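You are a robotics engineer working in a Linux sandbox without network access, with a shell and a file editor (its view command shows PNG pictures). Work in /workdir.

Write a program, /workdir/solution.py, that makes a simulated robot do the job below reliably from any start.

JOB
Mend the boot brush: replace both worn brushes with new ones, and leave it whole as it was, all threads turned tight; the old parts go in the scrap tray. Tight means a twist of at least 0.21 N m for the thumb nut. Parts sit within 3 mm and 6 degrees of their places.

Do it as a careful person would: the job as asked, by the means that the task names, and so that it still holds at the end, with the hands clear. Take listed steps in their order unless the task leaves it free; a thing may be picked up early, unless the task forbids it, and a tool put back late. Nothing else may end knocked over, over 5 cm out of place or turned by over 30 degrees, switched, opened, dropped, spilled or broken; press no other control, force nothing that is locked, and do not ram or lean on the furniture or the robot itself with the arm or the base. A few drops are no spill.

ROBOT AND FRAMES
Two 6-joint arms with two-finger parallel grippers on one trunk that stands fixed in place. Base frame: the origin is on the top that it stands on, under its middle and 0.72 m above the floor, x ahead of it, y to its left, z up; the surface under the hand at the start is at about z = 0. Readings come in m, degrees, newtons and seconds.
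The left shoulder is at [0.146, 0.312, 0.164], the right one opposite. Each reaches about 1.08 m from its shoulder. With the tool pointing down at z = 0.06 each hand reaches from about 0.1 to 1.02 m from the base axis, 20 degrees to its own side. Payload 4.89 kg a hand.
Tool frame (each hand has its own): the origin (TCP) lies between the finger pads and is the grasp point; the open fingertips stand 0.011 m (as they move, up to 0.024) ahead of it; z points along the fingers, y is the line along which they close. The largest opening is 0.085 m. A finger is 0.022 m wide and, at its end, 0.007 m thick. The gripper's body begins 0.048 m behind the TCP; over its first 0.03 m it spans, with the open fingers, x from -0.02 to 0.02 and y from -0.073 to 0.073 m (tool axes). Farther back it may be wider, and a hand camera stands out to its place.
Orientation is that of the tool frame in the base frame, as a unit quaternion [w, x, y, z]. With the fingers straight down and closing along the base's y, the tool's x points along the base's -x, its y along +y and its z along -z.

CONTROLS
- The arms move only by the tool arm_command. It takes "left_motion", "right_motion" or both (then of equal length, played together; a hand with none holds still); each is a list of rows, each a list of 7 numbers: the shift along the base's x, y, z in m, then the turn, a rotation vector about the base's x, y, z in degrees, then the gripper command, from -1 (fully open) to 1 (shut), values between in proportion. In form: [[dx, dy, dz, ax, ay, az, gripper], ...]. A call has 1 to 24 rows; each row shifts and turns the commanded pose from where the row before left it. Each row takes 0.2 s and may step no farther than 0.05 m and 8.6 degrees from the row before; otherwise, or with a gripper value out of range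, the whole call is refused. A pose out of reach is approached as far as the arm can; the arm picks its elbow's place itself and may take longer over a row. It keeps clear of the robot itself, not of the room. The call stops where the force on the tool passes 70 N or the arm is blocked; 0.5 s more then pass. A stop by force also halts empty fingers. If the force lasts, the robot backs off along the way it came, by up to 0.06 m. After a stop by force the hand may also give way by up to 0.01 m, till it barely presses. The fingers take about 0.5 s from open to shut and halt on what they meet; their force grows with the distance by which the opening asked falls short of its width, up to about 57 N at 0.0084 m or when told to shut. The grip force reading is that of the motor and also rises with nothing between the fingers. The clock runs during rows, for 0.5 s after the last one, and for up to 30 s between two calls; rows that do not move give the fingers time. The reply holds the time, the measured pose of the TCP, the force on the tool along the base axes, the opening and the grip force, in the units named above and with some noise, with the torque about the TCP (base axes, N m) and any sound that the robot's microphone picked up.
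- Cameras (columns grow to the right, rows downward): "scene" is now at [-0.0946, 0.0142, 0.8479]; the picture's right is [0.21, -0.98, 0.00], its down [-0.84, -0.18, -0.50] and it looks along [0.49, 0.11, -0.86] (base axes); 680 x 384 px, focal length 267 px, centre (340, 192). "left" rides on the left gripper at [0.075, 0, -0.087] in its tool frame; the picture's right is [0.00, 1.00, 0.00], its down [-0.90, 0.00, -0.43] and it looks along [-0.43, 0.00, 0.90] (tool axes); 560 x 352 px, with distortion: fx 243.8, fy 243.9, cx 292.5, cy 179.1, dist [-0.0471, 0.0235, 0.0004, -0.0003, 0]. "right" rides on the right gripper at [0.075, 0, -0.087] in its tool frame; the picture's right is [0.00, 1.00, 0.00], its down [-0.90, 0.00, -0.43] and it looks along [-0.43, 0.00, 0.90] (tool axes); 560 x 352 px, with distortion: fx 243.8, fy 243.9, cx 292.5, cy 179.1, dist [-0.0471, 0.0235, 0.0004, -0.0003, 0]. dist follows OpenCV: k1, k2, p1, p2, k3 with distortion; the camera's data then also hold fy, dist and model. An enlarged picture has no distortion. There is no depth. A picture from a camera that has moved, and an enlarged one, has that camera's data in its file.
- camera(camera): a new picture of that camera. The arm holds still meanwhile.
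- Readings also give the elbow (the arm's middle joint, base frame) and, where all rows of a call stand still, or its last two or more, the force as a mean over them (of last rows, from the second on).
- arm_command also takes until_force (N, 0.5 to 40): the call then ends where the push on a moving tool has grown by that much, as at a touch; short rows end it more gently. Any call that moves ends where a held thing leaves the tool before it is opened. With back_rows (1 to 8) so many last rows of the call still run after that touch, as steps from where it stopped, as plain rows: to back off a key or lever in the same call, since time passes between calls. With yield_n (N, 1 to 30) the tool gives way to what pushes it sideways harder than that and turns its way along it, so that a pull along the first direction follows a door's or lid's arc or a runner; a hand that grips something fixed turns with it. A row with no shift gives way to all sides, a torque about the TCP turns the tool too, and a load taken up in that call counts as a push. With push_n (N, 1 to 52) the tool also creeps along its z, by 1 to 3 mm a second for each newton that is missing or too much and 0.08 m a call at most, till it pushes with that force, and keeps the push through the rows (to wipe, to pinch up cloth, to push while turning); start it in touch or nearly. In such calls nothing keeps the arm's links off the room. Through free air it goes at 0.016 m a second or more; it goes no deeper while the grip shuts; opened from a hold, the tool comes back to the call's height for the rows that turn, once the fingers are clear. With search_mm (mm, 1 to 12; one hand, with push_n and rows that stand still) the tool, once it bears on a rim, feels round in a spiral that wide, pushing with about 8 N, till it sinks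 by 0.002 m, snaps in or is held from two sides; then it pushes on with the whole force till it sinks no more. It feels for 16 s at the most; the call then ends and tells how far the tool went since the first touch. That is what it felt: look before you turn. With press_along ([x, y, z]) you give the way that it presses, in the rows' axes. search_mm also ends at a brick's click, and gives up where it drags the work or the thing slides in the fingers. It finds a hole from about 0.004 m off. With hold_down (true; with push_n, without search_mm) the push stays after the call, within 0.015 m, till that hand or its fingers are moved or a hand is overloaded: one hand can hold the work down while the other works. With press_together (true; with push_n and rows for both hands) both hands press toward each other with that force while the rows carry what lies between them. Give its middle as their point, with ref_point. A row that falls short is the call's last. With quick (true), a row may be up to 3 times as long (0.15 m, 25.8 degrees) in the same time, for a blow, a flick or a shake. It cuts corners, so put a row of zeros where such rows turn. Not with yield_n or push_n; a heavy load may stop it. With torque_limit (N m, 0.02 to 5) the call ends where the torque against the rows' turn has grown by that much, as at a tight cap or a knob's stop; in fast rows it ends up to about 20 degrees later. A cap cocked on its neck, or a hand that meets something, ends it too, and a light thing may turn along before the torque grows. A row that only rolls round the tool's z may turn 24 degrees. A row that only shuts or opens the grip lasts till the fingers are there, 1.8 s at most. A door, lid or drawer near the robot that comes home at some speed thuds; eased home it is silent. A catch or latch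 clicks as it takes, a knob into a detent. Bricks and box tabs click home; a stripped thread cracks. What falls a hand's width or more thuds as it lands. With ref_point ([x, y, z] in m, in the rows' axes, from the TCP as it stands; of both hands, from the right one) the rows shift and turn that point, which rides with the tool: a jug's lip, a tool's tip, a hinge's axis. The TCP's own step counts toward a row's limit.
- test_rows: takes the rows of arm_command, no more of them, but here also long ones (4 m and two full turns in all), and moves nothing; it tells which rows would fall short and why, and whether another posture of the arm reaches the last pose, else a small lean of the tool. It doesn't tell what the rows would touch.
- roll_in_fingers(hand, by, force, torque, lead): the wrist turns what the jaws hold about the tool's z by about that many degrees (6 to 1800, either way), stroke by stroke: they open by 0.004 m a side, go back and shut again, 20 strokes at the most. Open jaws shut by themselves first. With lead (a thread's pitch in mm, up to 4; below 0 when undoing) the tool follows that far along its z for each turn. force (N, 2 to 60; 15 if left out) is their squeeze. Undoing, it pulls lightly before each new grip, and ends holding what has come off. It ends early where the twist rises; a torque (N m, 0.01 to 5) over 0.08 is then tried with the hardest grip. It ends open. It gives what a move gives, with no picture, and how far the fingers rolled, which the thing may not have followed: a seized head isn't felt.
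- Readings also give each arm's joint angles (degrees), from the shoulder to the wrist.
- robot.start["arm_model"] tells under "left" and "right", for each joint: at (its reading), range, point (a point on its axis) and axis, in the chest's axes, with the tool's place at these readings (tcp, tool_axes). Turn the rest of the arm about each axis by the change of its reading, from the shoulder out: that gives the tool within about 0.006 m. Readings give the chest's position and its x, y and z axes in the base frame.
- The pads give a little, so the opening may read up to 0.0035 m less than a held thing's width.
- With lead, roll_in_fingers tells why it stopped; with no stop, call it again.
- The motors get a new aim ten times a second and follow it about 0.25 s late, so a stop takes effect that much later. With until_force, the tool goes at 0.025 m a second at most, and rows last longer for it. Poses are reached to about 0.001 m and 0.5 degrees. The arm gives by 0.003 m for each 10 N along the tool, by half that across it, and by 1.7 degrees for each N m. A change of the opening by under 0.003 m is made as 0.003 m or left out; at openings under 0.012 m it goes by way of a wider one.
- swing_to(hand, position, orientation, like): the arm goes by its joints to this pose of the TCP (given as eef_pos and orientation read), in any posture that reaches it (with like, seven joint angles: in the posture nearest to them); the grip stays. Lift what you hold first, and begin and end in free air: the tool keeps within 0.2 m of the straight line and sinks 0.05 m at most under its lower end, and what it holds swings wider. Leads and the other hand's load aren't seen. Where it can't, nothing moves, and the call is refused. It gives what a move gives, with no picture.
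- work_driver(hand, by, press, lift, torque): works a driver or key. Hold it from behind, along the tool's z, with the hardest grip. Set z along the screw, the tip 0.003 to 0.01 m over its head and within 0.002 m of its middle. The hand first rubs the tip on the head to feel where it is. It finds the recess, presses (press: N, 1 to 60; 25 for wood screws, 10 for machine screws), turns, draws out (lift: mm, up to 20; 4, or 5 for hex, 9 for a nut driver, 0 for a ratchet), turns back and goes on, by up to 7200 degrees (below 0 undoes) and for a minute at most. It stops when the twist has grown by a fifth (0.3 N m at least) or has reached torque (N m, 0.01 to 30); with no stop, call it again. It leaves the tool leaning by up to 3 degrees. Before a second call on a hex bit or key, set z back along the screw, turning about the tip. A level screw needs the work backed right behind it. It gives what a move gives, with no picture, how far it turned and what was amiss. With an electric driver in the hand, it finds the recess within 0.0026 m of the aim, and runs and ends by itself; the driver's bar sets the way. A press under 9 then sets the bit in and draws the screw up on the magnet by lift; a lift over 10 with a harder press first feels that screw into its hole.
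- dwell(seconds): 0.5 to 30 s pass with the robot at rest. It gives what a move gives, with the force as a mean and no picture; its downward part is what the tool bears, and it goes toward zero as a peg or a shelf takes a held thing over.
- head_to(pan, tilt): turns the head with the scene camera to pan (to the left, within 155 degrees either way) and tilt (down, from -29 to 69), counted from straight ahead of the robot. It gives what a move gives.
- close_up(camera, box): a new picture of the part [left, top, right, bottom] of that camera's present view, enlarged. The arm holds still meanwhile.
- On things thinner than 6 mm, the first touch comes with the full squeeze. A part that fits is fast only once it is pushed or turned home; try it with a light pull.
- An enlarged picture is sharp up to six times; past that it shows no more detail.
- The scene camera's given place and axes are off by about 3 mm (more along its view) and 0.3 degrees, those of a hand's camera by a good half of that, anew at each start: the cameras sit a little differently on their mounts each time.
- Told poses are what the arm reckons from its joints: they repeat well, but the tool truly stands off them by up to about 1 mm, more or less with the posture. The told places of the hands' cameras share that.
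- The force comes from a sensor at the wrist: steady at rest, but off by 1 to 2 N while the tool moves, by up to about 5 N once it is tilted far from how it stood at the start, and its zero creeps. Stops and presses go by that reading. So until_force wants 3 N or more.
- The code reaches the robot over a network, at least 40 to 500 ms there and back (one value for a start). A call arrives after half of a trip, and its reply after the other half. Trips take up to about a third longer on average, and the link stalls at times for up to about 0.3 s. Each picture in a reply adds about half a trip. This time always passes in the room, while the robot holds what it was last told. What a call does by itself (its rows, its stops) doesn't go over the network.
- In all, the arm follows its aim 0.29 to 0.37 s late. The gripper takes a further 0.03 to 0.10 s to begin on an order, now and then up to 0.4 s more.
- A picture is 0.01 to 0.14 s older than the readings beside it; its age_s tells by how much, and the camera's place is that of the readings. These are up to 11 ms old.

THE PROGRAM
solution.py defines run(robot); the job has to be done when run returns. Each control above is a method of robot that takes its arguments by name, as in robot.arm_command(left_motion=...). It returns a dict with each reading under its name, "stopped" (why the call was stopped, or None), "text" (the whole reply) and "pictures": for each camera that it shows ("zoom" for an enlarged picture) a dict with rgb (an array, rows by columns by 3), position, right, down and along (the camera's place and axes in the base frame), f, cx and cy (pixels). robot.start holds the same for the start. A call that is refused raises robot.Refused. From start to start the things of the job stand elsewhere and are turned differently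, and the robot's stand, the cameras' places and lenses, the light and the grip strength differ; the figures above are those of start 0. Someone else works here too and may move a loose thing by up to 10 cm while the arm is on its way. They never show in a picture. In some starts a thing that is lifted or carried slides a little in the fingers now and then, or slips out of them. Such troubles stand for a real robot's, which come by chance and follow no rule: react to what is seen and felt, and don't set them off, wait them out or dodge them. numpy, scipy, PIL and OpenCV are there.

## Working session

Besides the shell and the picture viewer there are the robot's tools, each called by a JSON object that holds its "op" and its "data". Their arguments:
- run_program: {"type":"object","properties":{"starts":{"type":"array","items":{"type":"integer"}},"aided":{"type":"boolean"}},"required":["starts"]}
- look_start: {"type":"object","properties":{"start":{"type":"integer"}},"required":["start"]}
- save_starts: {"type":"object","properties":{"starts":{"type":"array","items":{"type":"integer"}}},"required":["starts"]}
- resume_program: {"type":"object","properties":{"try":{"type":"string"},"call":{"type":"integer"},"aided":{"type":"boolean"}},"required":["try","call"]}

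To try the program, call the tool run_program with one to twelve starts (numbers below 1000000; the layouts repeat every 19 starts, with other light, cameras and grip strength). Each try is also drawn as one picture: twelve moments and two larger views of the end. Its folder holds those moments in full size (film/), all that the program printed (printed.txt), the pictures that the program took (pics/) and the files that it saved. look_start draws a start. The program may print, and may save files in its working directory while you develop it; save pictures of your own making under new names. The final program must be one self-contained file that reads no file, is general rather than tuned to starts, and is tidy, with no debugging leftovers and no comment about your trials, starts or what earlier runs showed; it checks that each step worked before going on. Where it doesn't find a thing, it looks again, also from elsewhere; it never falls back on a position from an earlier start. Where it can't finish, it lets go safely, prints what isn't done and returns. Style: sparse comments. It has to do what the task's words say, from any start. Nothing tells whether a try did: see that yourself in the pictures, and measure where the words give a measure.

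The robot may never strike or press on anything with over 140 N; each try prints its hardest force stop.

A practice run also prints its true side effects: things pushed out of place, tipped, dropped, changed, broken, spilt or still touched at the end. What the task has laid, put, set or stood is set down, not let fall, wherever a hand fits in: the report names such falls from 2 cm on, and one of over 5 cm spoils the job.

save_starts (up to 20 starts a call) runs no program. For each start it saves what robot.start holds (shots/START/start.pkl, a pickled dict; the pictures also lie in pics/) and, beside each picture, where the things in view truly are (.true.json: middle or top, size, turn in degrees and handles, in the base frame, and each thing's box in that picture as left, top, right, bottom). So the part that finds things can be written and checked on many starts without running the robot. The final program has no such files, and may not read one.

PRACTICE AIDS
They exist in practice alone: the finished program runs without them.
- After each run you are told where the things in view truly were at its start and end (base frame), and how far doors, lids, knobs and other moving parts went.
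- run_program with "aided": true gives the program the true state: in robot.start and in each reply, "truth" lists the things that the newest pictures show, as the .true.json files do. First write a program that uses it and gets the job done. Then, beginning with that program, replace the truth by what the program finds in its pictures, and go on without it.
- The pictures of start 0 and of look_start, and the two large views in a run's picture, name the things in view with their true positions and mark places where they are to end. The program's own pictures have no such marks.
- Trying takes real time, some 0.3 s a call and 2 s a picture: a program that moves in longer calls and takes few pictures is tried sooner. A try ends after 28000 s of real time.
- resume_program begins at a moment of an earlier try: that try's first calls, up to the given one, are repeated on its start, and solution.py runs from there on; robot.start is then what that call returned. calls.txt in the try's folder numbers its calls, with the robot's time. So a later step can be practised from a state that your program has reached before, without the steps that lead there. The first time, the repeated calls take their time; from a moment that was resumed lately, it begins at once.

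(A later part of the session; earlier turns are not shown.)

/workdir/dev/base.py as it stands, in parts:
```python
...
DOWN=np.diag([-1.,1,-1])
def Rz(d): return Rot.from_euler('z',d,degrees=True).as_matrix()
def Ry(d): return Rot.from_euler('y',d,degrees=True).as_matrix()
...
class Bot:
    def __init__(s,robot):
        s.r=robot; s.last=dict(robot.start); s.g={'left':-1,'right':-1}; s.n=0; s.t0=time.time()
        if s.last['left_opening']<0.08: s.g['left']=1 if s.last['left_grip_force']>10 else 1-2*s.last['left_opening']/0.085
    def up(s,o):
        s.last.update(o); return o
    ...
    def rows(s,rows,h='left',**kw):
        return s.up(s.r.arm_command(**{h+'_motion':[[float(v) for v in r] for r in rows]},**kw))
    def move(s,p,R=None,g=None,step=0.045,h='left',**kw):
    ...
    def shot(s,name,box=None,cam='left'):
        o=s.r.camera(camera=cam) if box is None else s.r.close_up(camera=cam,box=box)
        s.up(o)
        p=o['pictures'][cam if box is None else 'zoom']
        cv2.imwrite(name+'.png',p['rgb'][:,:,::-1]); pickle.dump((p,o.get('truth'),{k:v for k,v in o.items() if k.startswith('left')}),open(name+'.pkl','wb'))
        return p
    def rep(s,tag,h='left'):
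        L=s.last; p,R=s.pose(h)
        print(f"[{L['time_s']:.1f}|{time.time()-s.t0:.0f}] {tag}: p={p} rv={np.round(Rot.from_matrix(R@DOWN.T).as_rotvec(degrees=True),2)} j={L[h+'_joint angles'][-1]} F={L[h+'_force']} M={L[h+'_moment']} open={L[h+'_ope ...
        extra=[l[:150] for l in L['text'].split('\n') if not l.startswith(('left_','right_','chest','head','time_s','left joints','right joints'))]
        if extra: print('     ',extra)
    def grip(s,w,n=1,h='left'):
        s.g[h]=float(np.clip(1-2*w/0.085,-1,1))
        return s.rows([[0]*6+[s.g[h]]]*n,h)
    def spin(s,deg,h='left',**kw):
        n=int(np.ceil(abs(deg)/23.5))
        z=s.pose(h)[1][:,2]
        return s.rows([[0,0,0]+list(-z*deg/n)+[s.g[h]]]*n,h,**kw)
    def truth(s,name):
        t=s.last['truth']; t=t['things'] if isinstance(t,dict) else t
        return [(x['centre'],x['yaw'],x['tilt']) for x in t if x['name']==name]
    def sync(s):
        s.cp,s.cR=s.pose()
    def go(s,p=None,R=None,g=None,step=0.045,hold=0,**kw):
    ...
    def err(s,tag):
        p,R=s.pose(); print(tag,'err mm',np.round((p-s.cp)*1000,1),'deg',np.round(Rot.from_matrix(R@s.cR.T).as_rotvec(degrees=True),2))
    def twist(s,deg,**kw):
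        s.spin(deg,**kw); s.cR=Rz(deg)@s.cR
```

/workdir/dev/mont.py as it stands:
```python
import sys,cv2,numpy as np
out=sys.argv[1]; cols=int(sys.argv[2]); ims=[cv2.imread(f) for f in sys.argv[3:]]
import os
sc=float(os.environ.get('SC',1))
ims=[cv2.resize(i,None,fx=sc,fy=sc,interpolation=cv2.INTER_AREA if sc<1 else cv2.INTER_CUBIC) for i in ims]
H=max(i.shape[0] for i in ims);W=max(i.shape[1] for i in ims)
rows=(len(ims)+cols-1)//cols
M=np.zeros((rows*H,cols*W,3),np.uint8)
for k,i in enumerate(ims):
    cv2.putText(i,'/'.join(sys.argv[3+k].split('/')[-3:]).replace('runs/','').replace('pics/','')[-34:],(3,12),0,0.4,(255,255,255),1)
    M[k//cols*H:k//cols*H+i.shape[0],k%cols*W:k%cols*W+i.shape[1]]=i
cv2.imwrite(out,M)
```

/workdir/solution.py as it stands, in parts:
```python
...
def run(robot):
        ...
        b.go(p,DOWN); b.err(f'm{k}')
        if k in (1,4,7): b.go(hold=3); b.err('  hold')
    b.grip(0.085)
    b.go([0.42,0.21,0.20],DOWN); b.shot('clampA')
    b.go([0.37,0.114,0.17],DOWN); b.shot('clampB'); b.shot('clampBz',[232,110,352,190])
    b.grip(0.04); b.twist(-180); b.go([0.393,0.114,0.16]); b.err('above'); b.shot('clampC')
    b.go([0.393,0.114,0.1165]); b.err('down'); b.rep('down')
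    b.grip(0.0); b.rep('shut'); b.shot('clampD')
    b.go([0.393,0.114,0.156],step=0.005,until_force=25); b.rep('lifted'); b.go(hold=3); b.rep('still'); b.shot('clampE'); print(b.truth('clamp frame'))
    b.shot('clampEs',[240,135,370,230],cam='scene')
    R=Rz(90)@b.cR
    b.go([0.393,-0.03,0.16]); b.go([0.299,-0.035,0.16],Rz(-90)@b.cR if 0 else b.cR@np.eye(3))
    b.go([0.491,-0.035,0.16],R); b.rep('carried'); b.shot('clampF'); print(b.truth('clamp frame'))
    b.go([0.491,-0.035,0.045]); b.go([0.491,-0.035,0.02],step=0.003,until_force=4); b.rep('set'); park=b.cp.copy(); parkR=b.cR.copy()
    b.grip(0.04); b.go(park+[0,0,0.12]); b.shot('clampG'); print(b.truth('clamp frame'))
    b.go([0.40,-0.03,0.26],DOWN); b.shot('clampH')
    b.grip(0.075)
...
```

View /tmp/m.png

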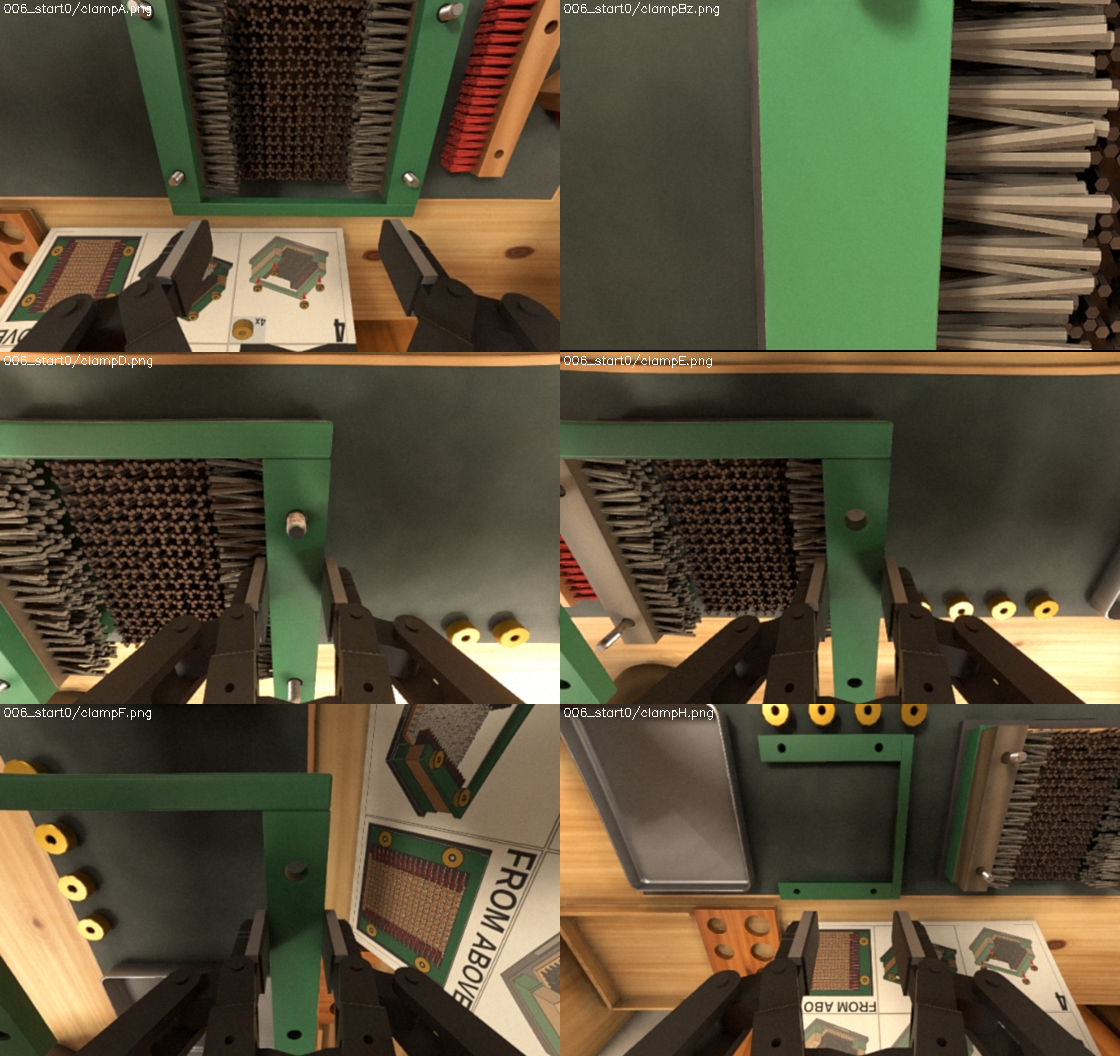

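```bash
cd /workdir; cut -c1-250 runs/006_start0/printed.txt | tail -7; tail -22 runs/006_start0/calls.txt | head -12; R=runs/006_start0; python3 dev/mont.py /tmp/m.png 2 $R/worn0B.png $R/worn1D.png $R/bareA.png $R/bareB.png $R/new1C.png $R/new1D.png $R/new0Cz.png $R/new1A.png
```

```text
[([0.37, 0.128, 0.074], 90.0, 0), ([0.371, 0.292, 0.074], -90.0, 0)]
[870.0|233] shut: p=[ 0.4906 -0.0357  0.0358] rv=[  0.38   0.38 -89.84] j=-55.3 F=[-0.3, 0.8, 0.7] M=[-0.32, -0.26, -0.02] open=0.0282 gf=56.9
over err mm [-1.2 -1.2 -0.4] deg [-0.11 -0.46  0.46]
[([0.411, -0.053, 0.015], 0.0, 0)]
[880.4|248] in: p=[0.3921 0.1126 0.1151] rv=[   0.72   -0.18 -179.54] j=-153.9 F=[0.0, 0.4, 0.3] M=[-0.07, 0.0, -0.01] open=0.0 gf=45.1
      ["stopped in row 13 (left hand): the force on the tool changed by as much as was asked; the commanded pose now lies on the row's line, as far along as t"]
[([0.411, -0.053, 0.015], 0.0, 0)]
496 854.6 s close_up
497 857.1 s arm_command
498 857.4 s camera
499 859.0 s arm_command
500 860.3 s arm_command
501 861.7 s arm_command
502 862.1 s camera
503 863.6 s arm_command
504 867.0 s arm_command
505 868.7 s arm_command
506 870.0 s arm_command
507 871.6 s arm_command
```

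View /tmp/m.png

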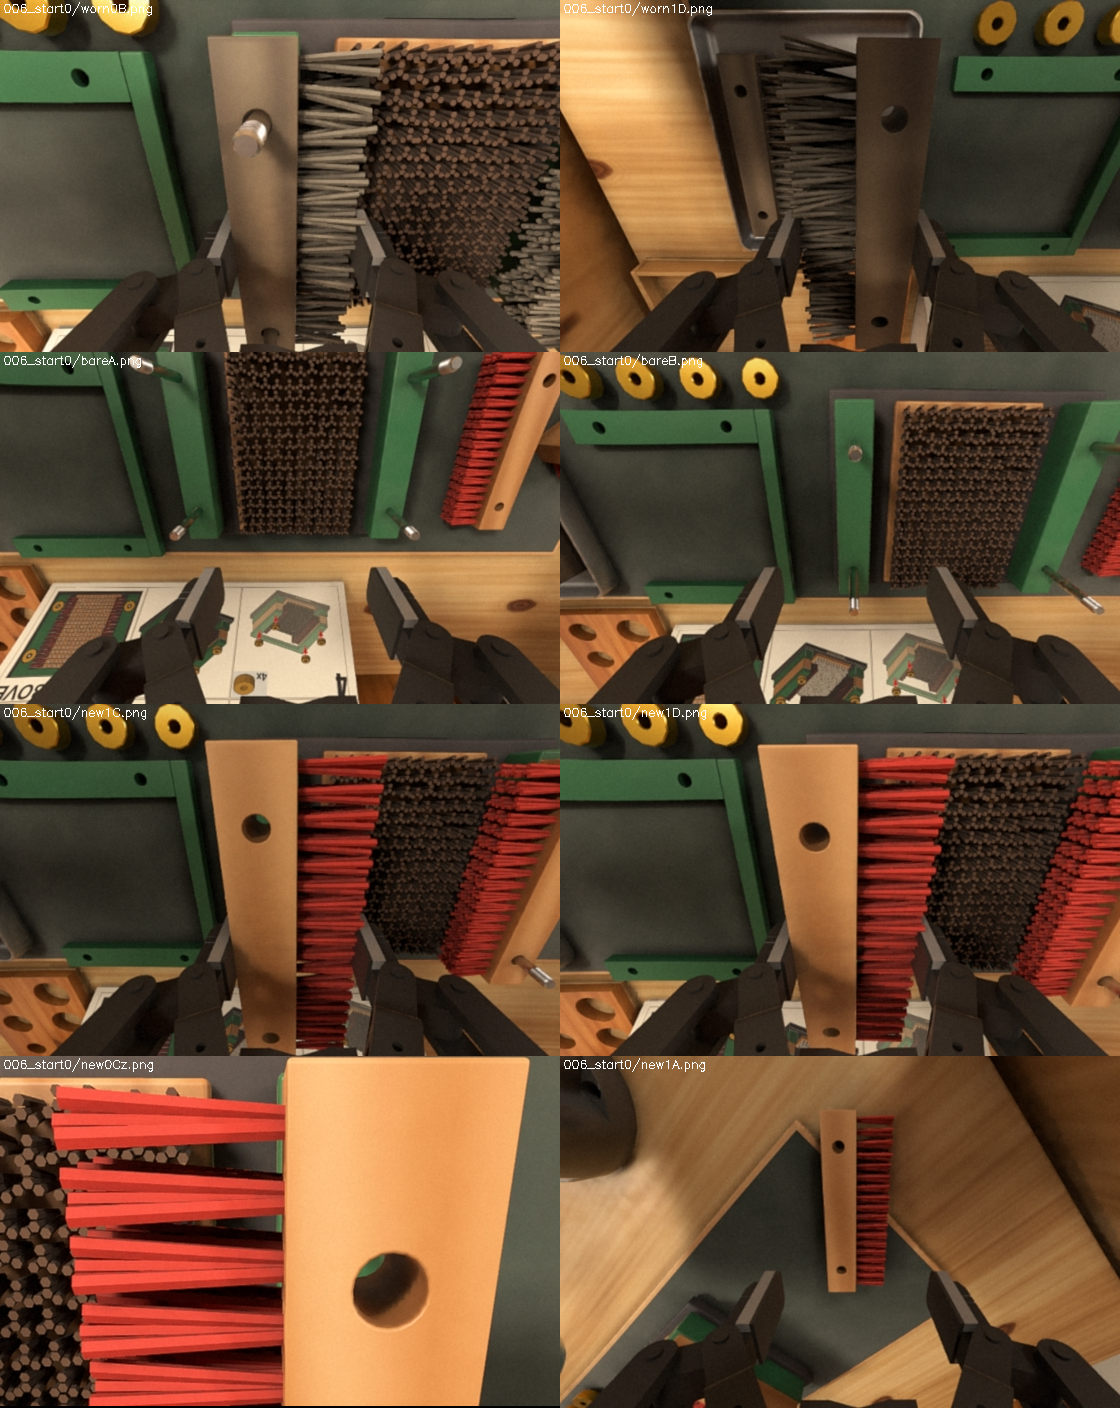

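```bash
cd /workdir; ls -l --time-style=full-iso solution.py runs/006_start0/clampA.png runs/006_start0/clampK.png; cat dev/base.py > solution.py; cat >> solution.py <<'E'
def run(robot):
    b=Bot(robot); b.sync()
    b.go([0.37,0.114,0.17],DOWN)
    b.grip(0.04); b.twist(-180); b.go([0.393,0.114,0.16])
    b.go([0.393,0.114,0.1157]); b.grip(0.0); b.rep('shut')
    b.go([0.393,0.114,0.156],step=0.01); b.rep('lifted')
    R=Rz(90)@b.cR
    b.go([0.393,-0.03,0.16]); b.go([0.491,-0.035,0.16],R); b.rep('carried')
    b.go([0.491,-0.035,0.045]); b.go([0.491,-0.035,0.02],step=0.003,until_force=4); b.rep('set')
    for k,(z,step) in enumerate([(0.0338,0.01),(0.0338,0.045),(0.0358,0.01),(0.0358,0.045)]):
        b.grip(0.04); b.go([0.491,-0.035,z]); b.grip(0.0); b.rep(f'shut {z} {step}')
        b.go([0.491,-0.035,0.12],step=step); b.rep('lifted'); b.shot(f'c{k}'); print(b.truth('clamp frame'))
        if b.last['left_opening']<0.02: return
        b.go([0.491,-0.035,0.045],step=0.02); b.go([0.491,-0.035,0.02],step=0.003,until_force=4); b.rep('set')
    b.grip(0.04); b.go([0.491,-0.035,0.0338]); b.grip(0.0); b.go([0.491,-0.035,0.16],step=0.02)
    b.go([0.393,0.114,0.16],Rz(-180)@DOWN,step=0.02); b.go([0.393,0.114,0.147]); b.err('over'); b.shot('clampI'); print(b.truth('clamp frame'))
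    b.go([0.393,0.114,0.11],step=0.003,until_force=8); b.rep('in'); b.shot('clampI2'); print(b.truth('clamp frame')); b.grip(0.04); b.go([0.393,0.114,0.17]); b.shot('clampJ'); print(b.truth('clamp frame'))
    b.twist(180); b.grip(0.045)
    for i,(sy,x,y,off) in enumerate([(0.036,0.428,0.306,0),(-0.015,0.312,0.306,0.0012)]):
        b.go([0.262,sy,0.16],Rz(90)@DOWN); b.go([0.262,sy,0.09]); b.shot(f'n{i}A',[232,130,352,230]); b.go([0.262,sy,0.0345]); b.grip(0); b.rep('nut')
        b.go([0.262,sy,0.16]); b.go([x+off,y,0.16],DOWN); b.shot(f'n{i}B',[222,150,362,280]); b.twist(160); b.go([x+off,y,0.145]); b.shot(f'n{i}C',[222,150,362,280])
        b.go([x+off,y,0.12],step=0.002,until_force=4); b.rep('on'); print(b.truth('thumb nut'))
        for k in range(9):
            b.go(b.cp+[0,0,-0.001],hold=2); b.rep('push')
            b.twist(-320,torque_limit=0.12); b.rep('turn'); print([t for t in b.truth('thumb nut') if t[0][2]>0.1])
            if b.last['stopped']: break
            b.grip(0.04); b.twist(320); b.grip(0.027 if i else 0)
        b.shot(f'n{i}D',[222,150,362,280]); print([t for t in b.truth('thumb nut') if t[0][2]>0.1])
        if i==0:
            b.up(robot.roll_in_fingers(hand='left',by=90,force=30,torque=0.3,lead=1.25)); b.rep('roll')
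        else:
            b.grip(0.04); b.spin(60); b.grip(0,3); b.rep('regrip')
            for k in range(8):
                b.spin(-2); b.rows([[0]*6+[1]]*3); b.rep('creep')
                if abs(b.last['left_moment'][2])>0.4: break
        b.sync(); b.grip(0.045); b.go(b.cp+[0,0,0.04]); b.go(R=DOWN)
E
```

```text
-rw-r--r-- 1 agent agent 312743 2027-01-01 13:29:29.913149654 +0000 runs/006_start0/clampA.png
-rw-r--r-- 1 agent agent 309019 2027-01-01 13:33:30.045159782 +0000 runs/006_start0/clampK.png
-rw-r--r-- 1 agent agent   7401 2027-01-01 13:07:46.341821957 +0000 solution.py
```

{"op": "resume_program", "data": {"try": "runs/005_start0", "call": 387, "aided": true}}

```text
start 0: the program ran to its end; ended at 1035 s after 166 calls; force stops 1, the hardest at 70 N; side effects: none; picture: runs/007_start0/film.png
truly, at the start (base frame, m): boot brush frame middle [0.37, 0.21, 0.063], turned -90.0 degrees; new brush middle [0.324, 0.549, 0.026], turned 46.0 degrees; new brush middle [0.37, 0.418, 0.026], turned -90.0 degrees; clamp frame middle [0.377, 0.21, 0.097], turned -90.0 degrees; thumb nut middle [0.312, 0.306, 0.111], turned -90.0 degrees; thumb nut middle [0.428, 0.306, 0.111], turned -90.0 degrees; thumb nut middle [0.312, 0.114, 0.111], turned -90.0 degrees; thumb nut middle [0.428, 0.114, 0.111], turned -90.0 degrees; worn brush middle [0.37, 0.292, 0.074], turned -90.0 degrees; worn brush middle [0.37, 0.128, 0.074], turned 90.0 degrees; scrub scrap top [0.37, -0.27, 0.013], turned -90.0 degrees; boot brush leaflet middle [0.652, 0.071, 0.133], turned -90.0 degrees; entrance door lever middle [0.767, -0.241, 0.36], turned to -0.0 degrees (shut 0.0, open 35.0); repair work board middle [0.37, 0.095, 0.005], turned -90.0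 degrees
truly, at the end (base frame, m): boot brush frame middle [0.37, 0.21, 0.063], turned -90.0 degrees; new brush middle [0.325, 0.549, 0.026], turned 46.0 degrees; new brush middle [0.371, 0.418, 0.026], turned -90.0 degrees; clamp frame middle [0.403, -0.051, 0.015], turned 0.0 degrees; thumb nut middle [0.312, 0.306, 0.111], turned 55.0 degrees; thumb nut middle [0.428, 0.306, 0.111], turned -164.0 degrees; thumb nut middle [0.263, -0.119, 0.017], turned 67.0 degrees; thumb nut middle [0.263, -0.067, 0.017], turned 125.0 degrees; worn brush middle [0.37, 0.292, 0.074], turned -90.0 degrees; worn brush middle [0.37, 0.128, 0.074], turned 90.0 degrees; scrub scrap top [0.37, -0.27, 0.013], turned -90.0 degrees; repair work board middle [0.371, 0.095, 0.005], turned -90.0 degrees; boot brush leaflet middle [0.652, 0.071, 0.133], turned -90.0 degrees; yellow avalanche beacon mode dial middle [0.588, -0.75, 0.156], turned to 0.0 degrees (shut 0.0, open 120.0)
truly, parts that move: entrance door lever turns from 0 (shut) to 35 (open) degrees: -0 at the start, -0 to -0 on the way, -0 at the end; yellow avalanche beacon mode dial turns from 0 (shut) to 120 (open) degrees: 0 at the start, 0 to 0 on the way, 0 at the end
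, 0.114], -159.0, 0), ([0.428, 0.306, 0.111], -164.0, 0)]
[985.6|458] push: p=[0.3137 0.3063 0.1406] rv=[ -0.49   1.46 160.3 ] j=154.5 F=[-1.1, -0.1, 2.8] M=[-0.04, -0.07, 0.02] open=0.0291 gf=16.9
      ['stops so far: 1, the hardest at 70 N']
[990.0|468] turn: p=[0.3124 0.3067 0.1389] rv=[  -0.49   -1.3  -160.07] j=-165.9 F=[-4.0, 2.5, 1.4] M=[0.12, 0.09, -0.01] open=0.0285 gf=17.0
      ['stops so far: 1, the hardest at 70 N']
[([0.312, 0.306, 0.113], -124.0, 0), ([0.428, 0.306, 0.111], -164.0, 0)]
[999.3|481] push: p=[0.3139 0.3062 0.1395] rv=[ -0.33   1.63 160.18] j=154.4 F=[-1.2, -0.1, 3.3] M=[-0.06, -0.07, 0.0] open=0.0288 gf=16.5
      ['stops so far: 1, the hardest at 70 N']
[1003.1|491] turn: p=[0.3128 0.3069 0.138 ] rv=[  -0.65   -1.62 -159.6 ] j=-165.5 F=[-4.0, 2.0, 0.8] M=[0.12, 0.06, 0.01] open=0.0285 gf=16.2
      ['stops so far: 1, the hardest at 70 N']
[([0.312, 0.306, 0.112], -87.0, 0), ([0.428, 0.306, 0.111], -164.0, 0)]
[1011.9|503] push: p=[0.314  0.3063 0.1386] rv=[  0.     2.28 160.18] j=154.0 F=[-1.1, 0.5, 2.5] M=[-0.11, -0.08, 0.02] open=0.0291 gf=15.6
      ['stops so far: 1, the hardest at 70 N']
[1015.0|510] turn: p=[0.3125 0.3072 0.1372] rv=[ -1.65   0.   -48.15] j=-54.5 F=[-2.4, -1.2, 0.4] M=[-0.01, 0.0, 0.02] open=0.0288 gf=16.4
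      ['stops so far: 1, the hardest at 70 N', 'stopped in row 11 (left hand): the torque grew by the amount asked; the commanded pose is now the measured one']
[([0.312, 0.306, 0.111], 62.0, 0), ([0.428, 0.306, 0.111], -164.0, 0)]
[([0.312, 0.306, 0.111], 62.0, 0), ([0.428, 0.306, 0.111], -164.0, 0)]
[1020.2|517] regrip: p=[0.3125 0.3069 0.1373] rv=[-1.49  0.92 12.4 ] j=6.1 F=[0.3, 0.4, -0.2] M=[-0.11, 0.01, -0.03] open=0.0301 gf=56.2
      ['stops so far: 1, the hardest at 70 N']
[1023.0|522] creep: p=[0.3125 0.3069 0.1373] rv=[-1.49  0.92 11.14] j=4.9 F=[-0.1, 0.5, 0.4] M=[-0.14, -0.02, 0.25] open=0.0301 gf=56.3
      ['stops so far: 1, the hardest at 70 N']
[1025.7|527] creep: p=[0.3126 0.3069 0.1373] rv=[-1.49  1.03  9.06] j=2.8 F=[0.5, 0.0, -0.6] M=[-0.08, 0.06, 0.23] open=0.0301 gf=57.0
      ['stops so far: 1, the hardest at 70 N']
[1028.4|532] creep: p=[0.3125 0.3069 0.1373] rv=[-1.49  0.69  6.88] j=0.7 F=[0.4, -0.2, 0.2] M=[-0.05, 0.06, 0.23] open=0.0301 gf=57.6
      ['stops so far: 1, the hardest at 70 N']
[1031.1|538] creep: p=[0.3125 0.3069 0.1372] rv=[-1.38  0.69  5.04] j=-1.1 F=[-0.1, -0.5, -0.3] M=[-0.06, -0.03, 0.48] open=0.0301 gf=56.5
      ['stops so far: 1, the hardest at 70 N']
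```

```bash
cd /workdir; cut -c1-230 runs/007_start0/printed.txt | grep -v "^      \['stops so far: 1, the hardest at 70 N'\]$" | head -75
```

```text
[705.1|9] shut: p=[0.3928 0.114  0.1154] rv=[  -0.     -0.   -179.54] j=-154.3 F=[-0.7, 0.0, 0.8] M=[0.1, -0.26, 0.03] open=0.0282 gf=56.6
[707.1|12] lifted: p=[0.3928 0.1136 0.1555] rv=[  -0.36    0.54 -179.54] j=-154.1 F=[-0.3, 0.0, -2.6] M=[-0.22, -0.05, -0.03] open=0.0282 gf=56.5
[712.4|18] carried: p=[ 0.4914 -0.035   0.1596] rv=[ -0.25   0.25 -90.08] j=-56.0 F=[0.2, -0.1, -2.8] M=[-0.01, -0.19, -0.03] open=0.0282 gf=57.1
[716.1|23] set: p=[ 0.4917 -0.0351  0.0332] rv=[ -0.13   0.13 -89.68] j=-55.5 F=[-0.2, 0.3, -1.2] M=[-0.03, -0.24, -0.01] open=0.0282 gf=56.6
      ["stopped in row 7 (left hand): the force on the tool changed by as much as was asked; the commanded pose now lies on the row's line, as far along as th"]
[720.0|28] shut 0.0338 0.01: p=[ 0.4917 -0.035   0.0335] rv=[ -0.13   0.   -89.68] j=-55.6 F=[0.3, 0.1, 0.4] M=[-0.04, -0.19, -0.01] open=0.0282 gf=56.6
[722.7|31] lifted: p=[ 0.4916 -0.0347  0.1205] rv=[ -0.13  -0.13 -89.68] j=-55.6 F=[-0.2, 0.1, -2.6] M=[-0.02, -0.24, -0.03] open=0.0282 gf=56.8
[([0.396, -0.051, 0.102], 0.0, 0)]
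[727.3|37] set: p=[ 0.4922 -0.0351  0.0338] rv=[ -0.13  -0.13 -89.68] j=-55.6 F=[-0.6, 0.0, -1.4] M=[-0.03, -0.3, 0.0] open=0.0282 gf=56.3
      ["stopped in row 6 (left hand): the force on the tool changed by as much as was asked; the commanded pose now lies on the row's line, as far along as th"]
[731.2|41] shut 0.0338 0.045: p=[ 0.491  -0.0353  0.0341] rv=[ -0.13  -0.25 -89.68] j=-55.5 F=[-0.1, -0.8, 1.8] M=[0.32, -0.06, 0.02] open=0.0282 gf=56.5
[732.6|43] lifted: p=[ 0.4916 -0.0351  0.1199] rv=[  0.13  -0.38 -89.68] j=-55.5 F=[0.2, 0.0, -1.6] M=[0.02, -0.18, -0.03] open=0.0282 gf=56.7
[([0.396, -0.051, 0.1], 0.0, 0)]
[736.9|49] set: p=[ 0.4916 -0.0352  0.0344] rv=[ -0.51  -0.13 -89.68] j=-55.7 F=[-0.5, 0.2, -2.0] M=[-0.01, -0.29, 0.0] open=0.0282 gf=56.3
      ["stopped in row 6 (left hand): the force on the tool changed by as much as was asked; the commanded pose now lies on the row's line, as far along as th"]
[740.8|54] shut 0.0358 0.01: p=[ 0.4916 -0.0351  0.0356] rv=[ -0.25   0.25 -89.68] j=-55.6 F=[0.4, 0.3, 0.0] M=[-0.21, -0.25, 0.04] open=0.0282 gf=57.1
[743.5|58] lifted: p=[ 0.4914 -0.0349  0.12  ] rv=[ -0.25   0.13 -89.68] j=-55.6 F=[0.7, 0.1, -2.4] M=[-0.04, -0.09, -0.04] open=0.0282 gf=56.4
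[([0.395, -0.051, 0.1], 0.0, 0)]
[748.0|64] set: p=[ 0.4917 -0.0344  0.0359] rv=[ -0.38   0.13 -89.68] j=-55.6 F=[-0.2, -0.2, -2.2] M=[0.03, -0.23, -0.01] open=0.0282 gf=56.6
      ["stopped in row 6 (left hand): the force on the tool changed by as much as was asked; the commanded pose now lies on the row's line, as far along as th"]
[752.1|69] shut 0.0358 0.045: p=[ 0.4918 -0.0346  0.0361] rv=[ -0.25  -0.13 -89.68] j=-55.6 F=[0.4, -0.5, 0.5] M=[0.08, 0.37, -0.02] open=0.0282 gf=56.6
[753.5|71] lifted: p=[ 0.4918 -0.035   0.1198] rv=[  0.    -0.13 -89.68] j=-55.5 F=[0.4, 0.7, -2.0] M=[-0.1, -0.15, -0.02] open=0.0282 gf=56.8
[([0.396, -0.051, 0.098], 0.0, 0)]
[757.7|76] set: p=[ 0.4916 -0.035   0.036 ] rv=[ -0.25  -0.13 -89.68] j=-55.6 F=[0.2, -0.1, -1.6] M=[-0.02, -0.16, -0.02] open=0.0282 gf=57.1
      ["stopped in row 5 (left hand): the force on the tool changed by as much as was asked; the commanded pose now lies on the row's line, as far along as th"]
over err mm [-0.1 -0.2 -0.4] deg [0.23 0.11 0.46]
[([0.403, -0.051, 0.015], 0.0, 0)]
[772.4|93] in: p=[0.3928 0.1139 0.1151] rv=[  -0.18    0.36 -179.54] j=-154.1 F=[0.6, 0.0, 1.1] M=[-0.04, 0.01, -0.02] open=0.0 gf=42.3
      ["stopped in row 13 (left hand): the force on the tool changed by as much as was asked; the commanded pose now lies on the row's line, as far along as t"]
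[([0.403, -0.051, 0.015], 0.0, 0)]
[([0.403, -0.051, 0.015], 0.0, 0)]
[788.3|110] nut: p=[0.263  0.0358 0.0371] rv=[-0.13 -0.25 90.32] j=134.6 F=[1.0, -0.8, 6.9] M=[0.03, -0.06, 0.0] open=0.0285 gf=56.6
[799.7|128] on: p=[0.4276 0.3063 0.1401] rv=[ -0.16   0.   160.08] j=156.9 F=[1.0, 0.6, -2.2] M=[-0.02, -0.06, 0.0] open=0.0285 gf=56.8
      ["stopped in row 5 (left hand): the force on the tool changed by as much as was asked; the commanded pose now lies on the row's line, as far along as th"]
[([0.262, -0.016, 0.017], -53.0, 0), ([0.427, 0.307, 0.118], -164.0, 0), ([0.262, -0.119, 0.017], 67.0, 0), ([0.262, -0.067, 0.017], 125.0, 0)]
[801.3|131] push: p=[0.4276 0.3063 0.1401] rv=[ -0.16   0.   160.08] j=156.9 F=[-0.2, 0.4, 0.4] M=[-0.04, -0.04, 0.0] open=0.0285 gf=56.8
[805.0|143] turn: p=[0.4278 0.3065 0.1391] rv=[   0.16   -0.   -159.72] j=-163.0 F=[-0.4, 3.1, -1.9] M=[0.19, 0.01, 0.01] open=0.0285 gf=56.9
[([0.427, 0.307, 0.117], -124.0, 0)]
[813.2|154] push: p=[0.4278 0.3064 0.1397] rv=[ -0.49   0.   160.19] j=157.0 F=[-0.2, 0.5, 2.7] M=[-0.01, 0.04, -0.03] open=0.0285 gf=56.8
[818.6|170] turn: p=[0.4278 0.3066 0.1385] rv=[  -0.     -0.16 -159.38] j=-162.7 F=[0.2, 3.2, 0.1] M=[0.07, -0.02, -0.01] open=0.0285 gf=56.4
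[([0.427, 0.306, 0.116], -87.0, 0)]
[826.7|182] push: p=[0.428  0.3064 0.1384] rv=[ -0.65   0.81 160.19] j=156.5 F=[-0.5, 0.0, 2.6] M=[0.02, 0.03, -0.03] open=0.0285 gf=56.4
[831.6|196] turn: p=[0.4284 0.3065 0.1374] rv=[  -0.16   -0.   -159.49] j=-162.8 F=[0.3, 3.8, 0.0] M=[0.16, 0.13, 0.01] open=0.0285 gf=56.8
[([0.427, 0.306, 0.115], -52.0, 0)]
[839.7|206] push: p=[0.4279 0.3064 0.1377] rv=[ -0.65   0.98 160.3 ] j=156.5 F=[-0.2, 1.2, 3.4] M=[-0.05, -0.05, -0.02] open=0.0285 gf=56.7
[843.9|218] turn: p=[0.4283 0.307  0.1363] rv=[  -0.     -0.49 -159.49] j=-162.9 F=[0.8, 3.9, 0.1] M=[0.22, 0.14, 0.01] open=0.0285 gf=56.9
[([0.427, 0.306, 0.114], -15.0, 0)]
[851.9|228] push: p=[0.4278 0.3063 0.1373] rv=[ -0.49   0.81 160.41] j=156.8 F=[-0.5, 0.2, 2.8] M=[-0.02, 0.05, -0.02] open=0.0285 gf=56.8
[856.2|241] turn: p=[0.428  0.3065 0.136 ] rv=[  -0.16   -0.   -159.49] j=-162.8 F=[0.6, 4.1, 0.5] M=[0.11, 0.24, 0.02] open=0.0285 gf=56.3
[([0.427, 0.306, 0.113], 20.0, 0)]
[864.3|251] push: p=[0.4278 0.3065 0.1359] rv=[  0.     1.14 160.41] j=156.7 F=[-1.0, -0.8, 2.9] M=[0.08, 0.01, -0.02] open=0.0285 gf=56.3
[868.1|262] turn: p=[0.4277 0.3062 0.1346] rv=[  -0.16   -0.   -159.83] j=-163.1 F=[-1.1, 3.9, 0.4] M=[0.18, 0.11, 0.01] open=0.0285 gf=57.2
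[([0.427, 0.306, 0.112], 56.0, 0)]
[876.0|272] push: p=[0.4278 0.3062 0.1346] rv=[ -0.16   1.14 160.54] j=156.8 F=[-1.1, 0.1, 2.7] M=[-0.03, -0.01, 0.0] open=0.0285 gf=57.6
[879.1|280] turn: p=[0.4276 0.3062 0.1338] rv=[ -0.71  -0.24 -46.05] j=-49.6 F=[1.6, -1.4, -0.4] M=[0.04, -0.04, -0.24] open=0.0285 gf=56.5
      ['stopped in row 11 (left hand): the torque grew by the amount asked; the commanded pose is now the measured one']
[([0.427, 0.306, 0.111], -153.0, 0)]
[([0.427, 0.306, 0.111], -152.0, 0)]
[892.1|304] roll: p=[0.4276 0.306  0.1338] rv=[ -0.48  -0.36 -56.72] j=-60.2 F=[0.2, 0.7, -0.4] M=[-0.13, 0.02, -0.03] open=0.0429 gf=0.1
      ['fingers rolled: 1.0', 'strokes: 2', 'stopped: the twist at the wrist rose to the torque asked for']
[906.8|318] nut: p=[ 0.2626 -0.0155  0.0381] rv=[ 0.25 -0.13 90.  ] j=138.9 F=[-0.1, 0.5, 3.0] M=[-0.03, 0.02, -0.04] open=0.0285 gf=55.7
[917.7|337] on: p=[0.3135 0.3062 0.1454] rv=[ -0.81  -0.49 159.96] j=155.5 F=[0.7, 0.4, 1.1] M=[-0.06, 0.06, -0.03] open=0.0285 gf=56.6
      ['stops so far: 1, the hardest at 70 N', "stopped in row 3 (left hand): the force on the tool changed by as much as was asked; the commanded pose now lies on the row's line, as far along as th"]
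[([0.314, 0.306, 0.124], 16.0, 1), ([0.427, 0.306, 0.111], -164.0, 0), ([0.262, -0.119, 0.017], 67.0, 0), ([0.262, -0.067, 0.017], 125.0, 0)]
[919.3|340] push: p=[0.3136 0.3061 0.1454] rv=[ -0.65  -0.49 159.96] j=155.5 F=[-0.4, 0.6, 3.2] M=[-0.11, 0.08, -0.03] open=0.0285 gf=56.6
[923.0|349] turn: p=[0.3133 0.3053 0.1453] rv=[   0.65   -0.16 -160.3 ] j=-164.9 F=[-3.0, -0.9, 1.9] M=[-0.1, 0.16, 0.0] open=0.0285 gf=56.4
[([0.314, 0.306, 0.124], 56.0, 1), ([0.427, 0.306, 0.111], -164.0, 0)]
[931.8|361] push: p=[0.3134 0.3055 0.1443] rv=[ -0.98  -0.16 160.3 ] j=155.6 F=[-0.1, -2.3, 3.3] M=[-0.26, 0.0, 0.0] open=0.0288 gf=15.9
[936.0|372] turn: p=[0.3116 0.306  0.1424] rv=[  -0.     -0.   -159.85] j=-164.5 F=[-7.6, 3.8, 0.4] M=[-0.19, 0.09, 0.0] open=0.0285 gf=15.8
[([0.312, 0.306, 0.117], 93.0, 0), ([0.428, 0.306, 0.111], -164.0, 0)]
[945.2|385] push: p=[0.3134 0.3057 0.1428] rv=[ -0.98   0.81 160.19] j=155.0 F=[-0.4, 0.7, 0.3] M=[-0.12, -0.07, -0.02] open=0.0288 gf=16.1
[950.1|397] turn: p=[0.3118 0.3063 0.1416] rv=[  -0.33   -0.49 -160.19] j=-165.4 F=[-7.2, 3.8, -0.1] M=[-0.07, 0.14, 0.01] open=0.0285 gf=16.7
[([0.312, 0.306, 0.116], 128.0, 0), ([0.428, 0.306, 0.111], -164.0, 0)]
[959.6|411] push: p=[0.3139 0.3056 0.1425] rv=[ -0.65   1.14 160.07] j=154.7 F=[-0.7, 0.4, 3.0] M=[-0.07, 0.0, -0.01] open=0.0288 gf=16.3
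[964.1|423] turn: p=[0.3122 0.3065 0.1407] rv=[  -0.65   -0.97 -159.83] j=-165.4 F=[-7.2, 3.0, 0.0] M=[-0.05, 0.05, 0.0] open=0.0285 gf=16.0
```

```bash
cd /workdir; awk '$2>750 && $2<800' runs/007_start0/calls.txt; ls runs/007_start0/film runs/006_start0/film; R=runs/007_start0; python3 dev/mont.py /tmp/m.png 2 $R/c0.png $R/c3.png $R/n0A.png $R/n0C.png $R/n1C.png $R/n1D.png
```

```text
421 750.5 s arm_command
422 752.1 s arm_command
423 753.5 s arm_command
424 753.9 s camera
425 755.8 s arm_command
426 757.7 s arm_command
427 759.0 s arm_command
428 760.2 s arm_command
429 761.6 s arm_command
430 763.6 s arm_command
431 767.0 s arm_command
432 768.2 s arm_command
433 768.5 s camera
434 772.4 s arm_command
435 772.8 s camera
436 774.5 s arm_command
437 775.9 s arm_command
438 776.2 s camera
439 779.0 s arm_command
440 780.3 s arm_command
441 783.7 s arm_command
442 785.1 s arm_command
443 785.4 s close_up
444 786.9 s arm_command
445 788.3 s arm_command
446 789.9 s arm_command
447 793.2 s arm_command
448 793.7 s close_up
449 796.3 s arm_command
450 797.4 s arm_command
451 797.7 s close_up
452 799.7 s arm_command
runs/006_start0/film:
00_0s.png
01_36s.png
02_76s.png
03_105s.png
04_145s.png
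05_204s.png
06_294s.png
07_409s.png
08_564s.png
09_660s.png
10_773s.png
11_889s.png

runs/007_start0/film:
00_695s.png
01_733s.png
02_733s.png
03_772s.png
04_813s.png
05_856s.png
06_856s.png
07_903s.png
08_950s.png
09_1003s.png
10_1003s.png
11_1035s.png
```

View /tmp/m.png

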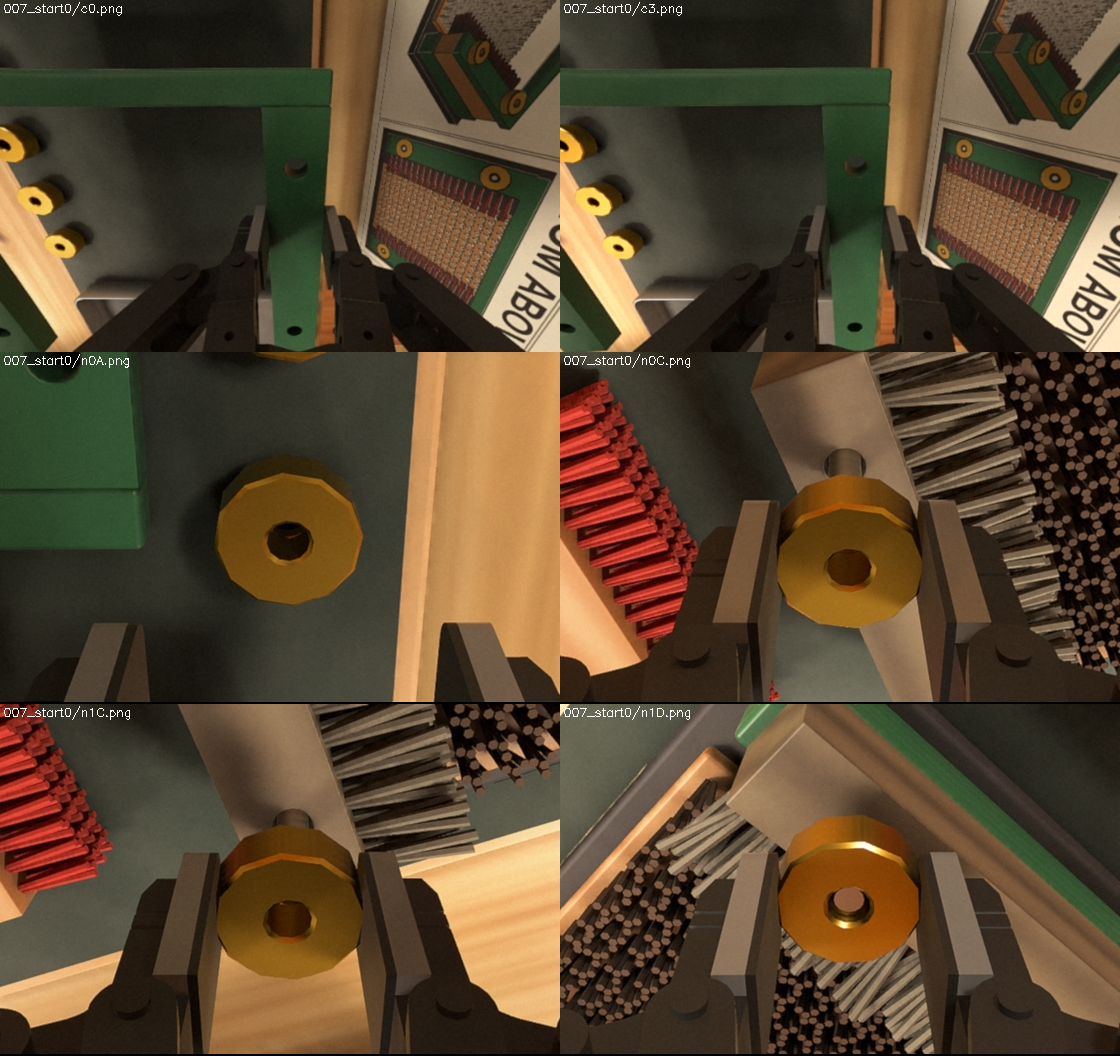

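```bash
cd /workdir; cat dev/base.py > solution.py; cat >> solution.py <<'E'
def run(robot):
    b=Bot(robot); b.sync()
    b.move([0.25,-0.62,0.40],DOWN,h='right')
    def cam_at(c,tilt,yaw=0):
        R=Rz(yaw)@Ry(tilt)@DOWN
        b.go(np.array(c)-R@np.array([0.075,0,-0.087]),R)
    cam_at([0.36,0.40,0.50],15); b.shot('s0'); nb=b.truth('new brush')
    for i,(c,yaw,t) in enumerate(nb):
        cam_at([c[0]-0.01,c[1]-0.02,0.27],12); b.shot(f'b{i}')
    cam_at([0.36,0.21,0.36],15); b.shot('f0')
    cam_at([0.36,-0.12,0.50],15); b.shot('s1')
    b.go([0.312,0.114,0.17],DOWN)
    for a in [0,-120,120]:
        b.twist(a-(0 if a<=0 else -120)); b.shot(f'cal{a}',[242,135,342,235])
    b.twist(-120)
    b.go([0.428+0.06,0.306,0.15],DOWN); b.shot('n0',[242,50,342,150])
E
```

```text
(no output)
```

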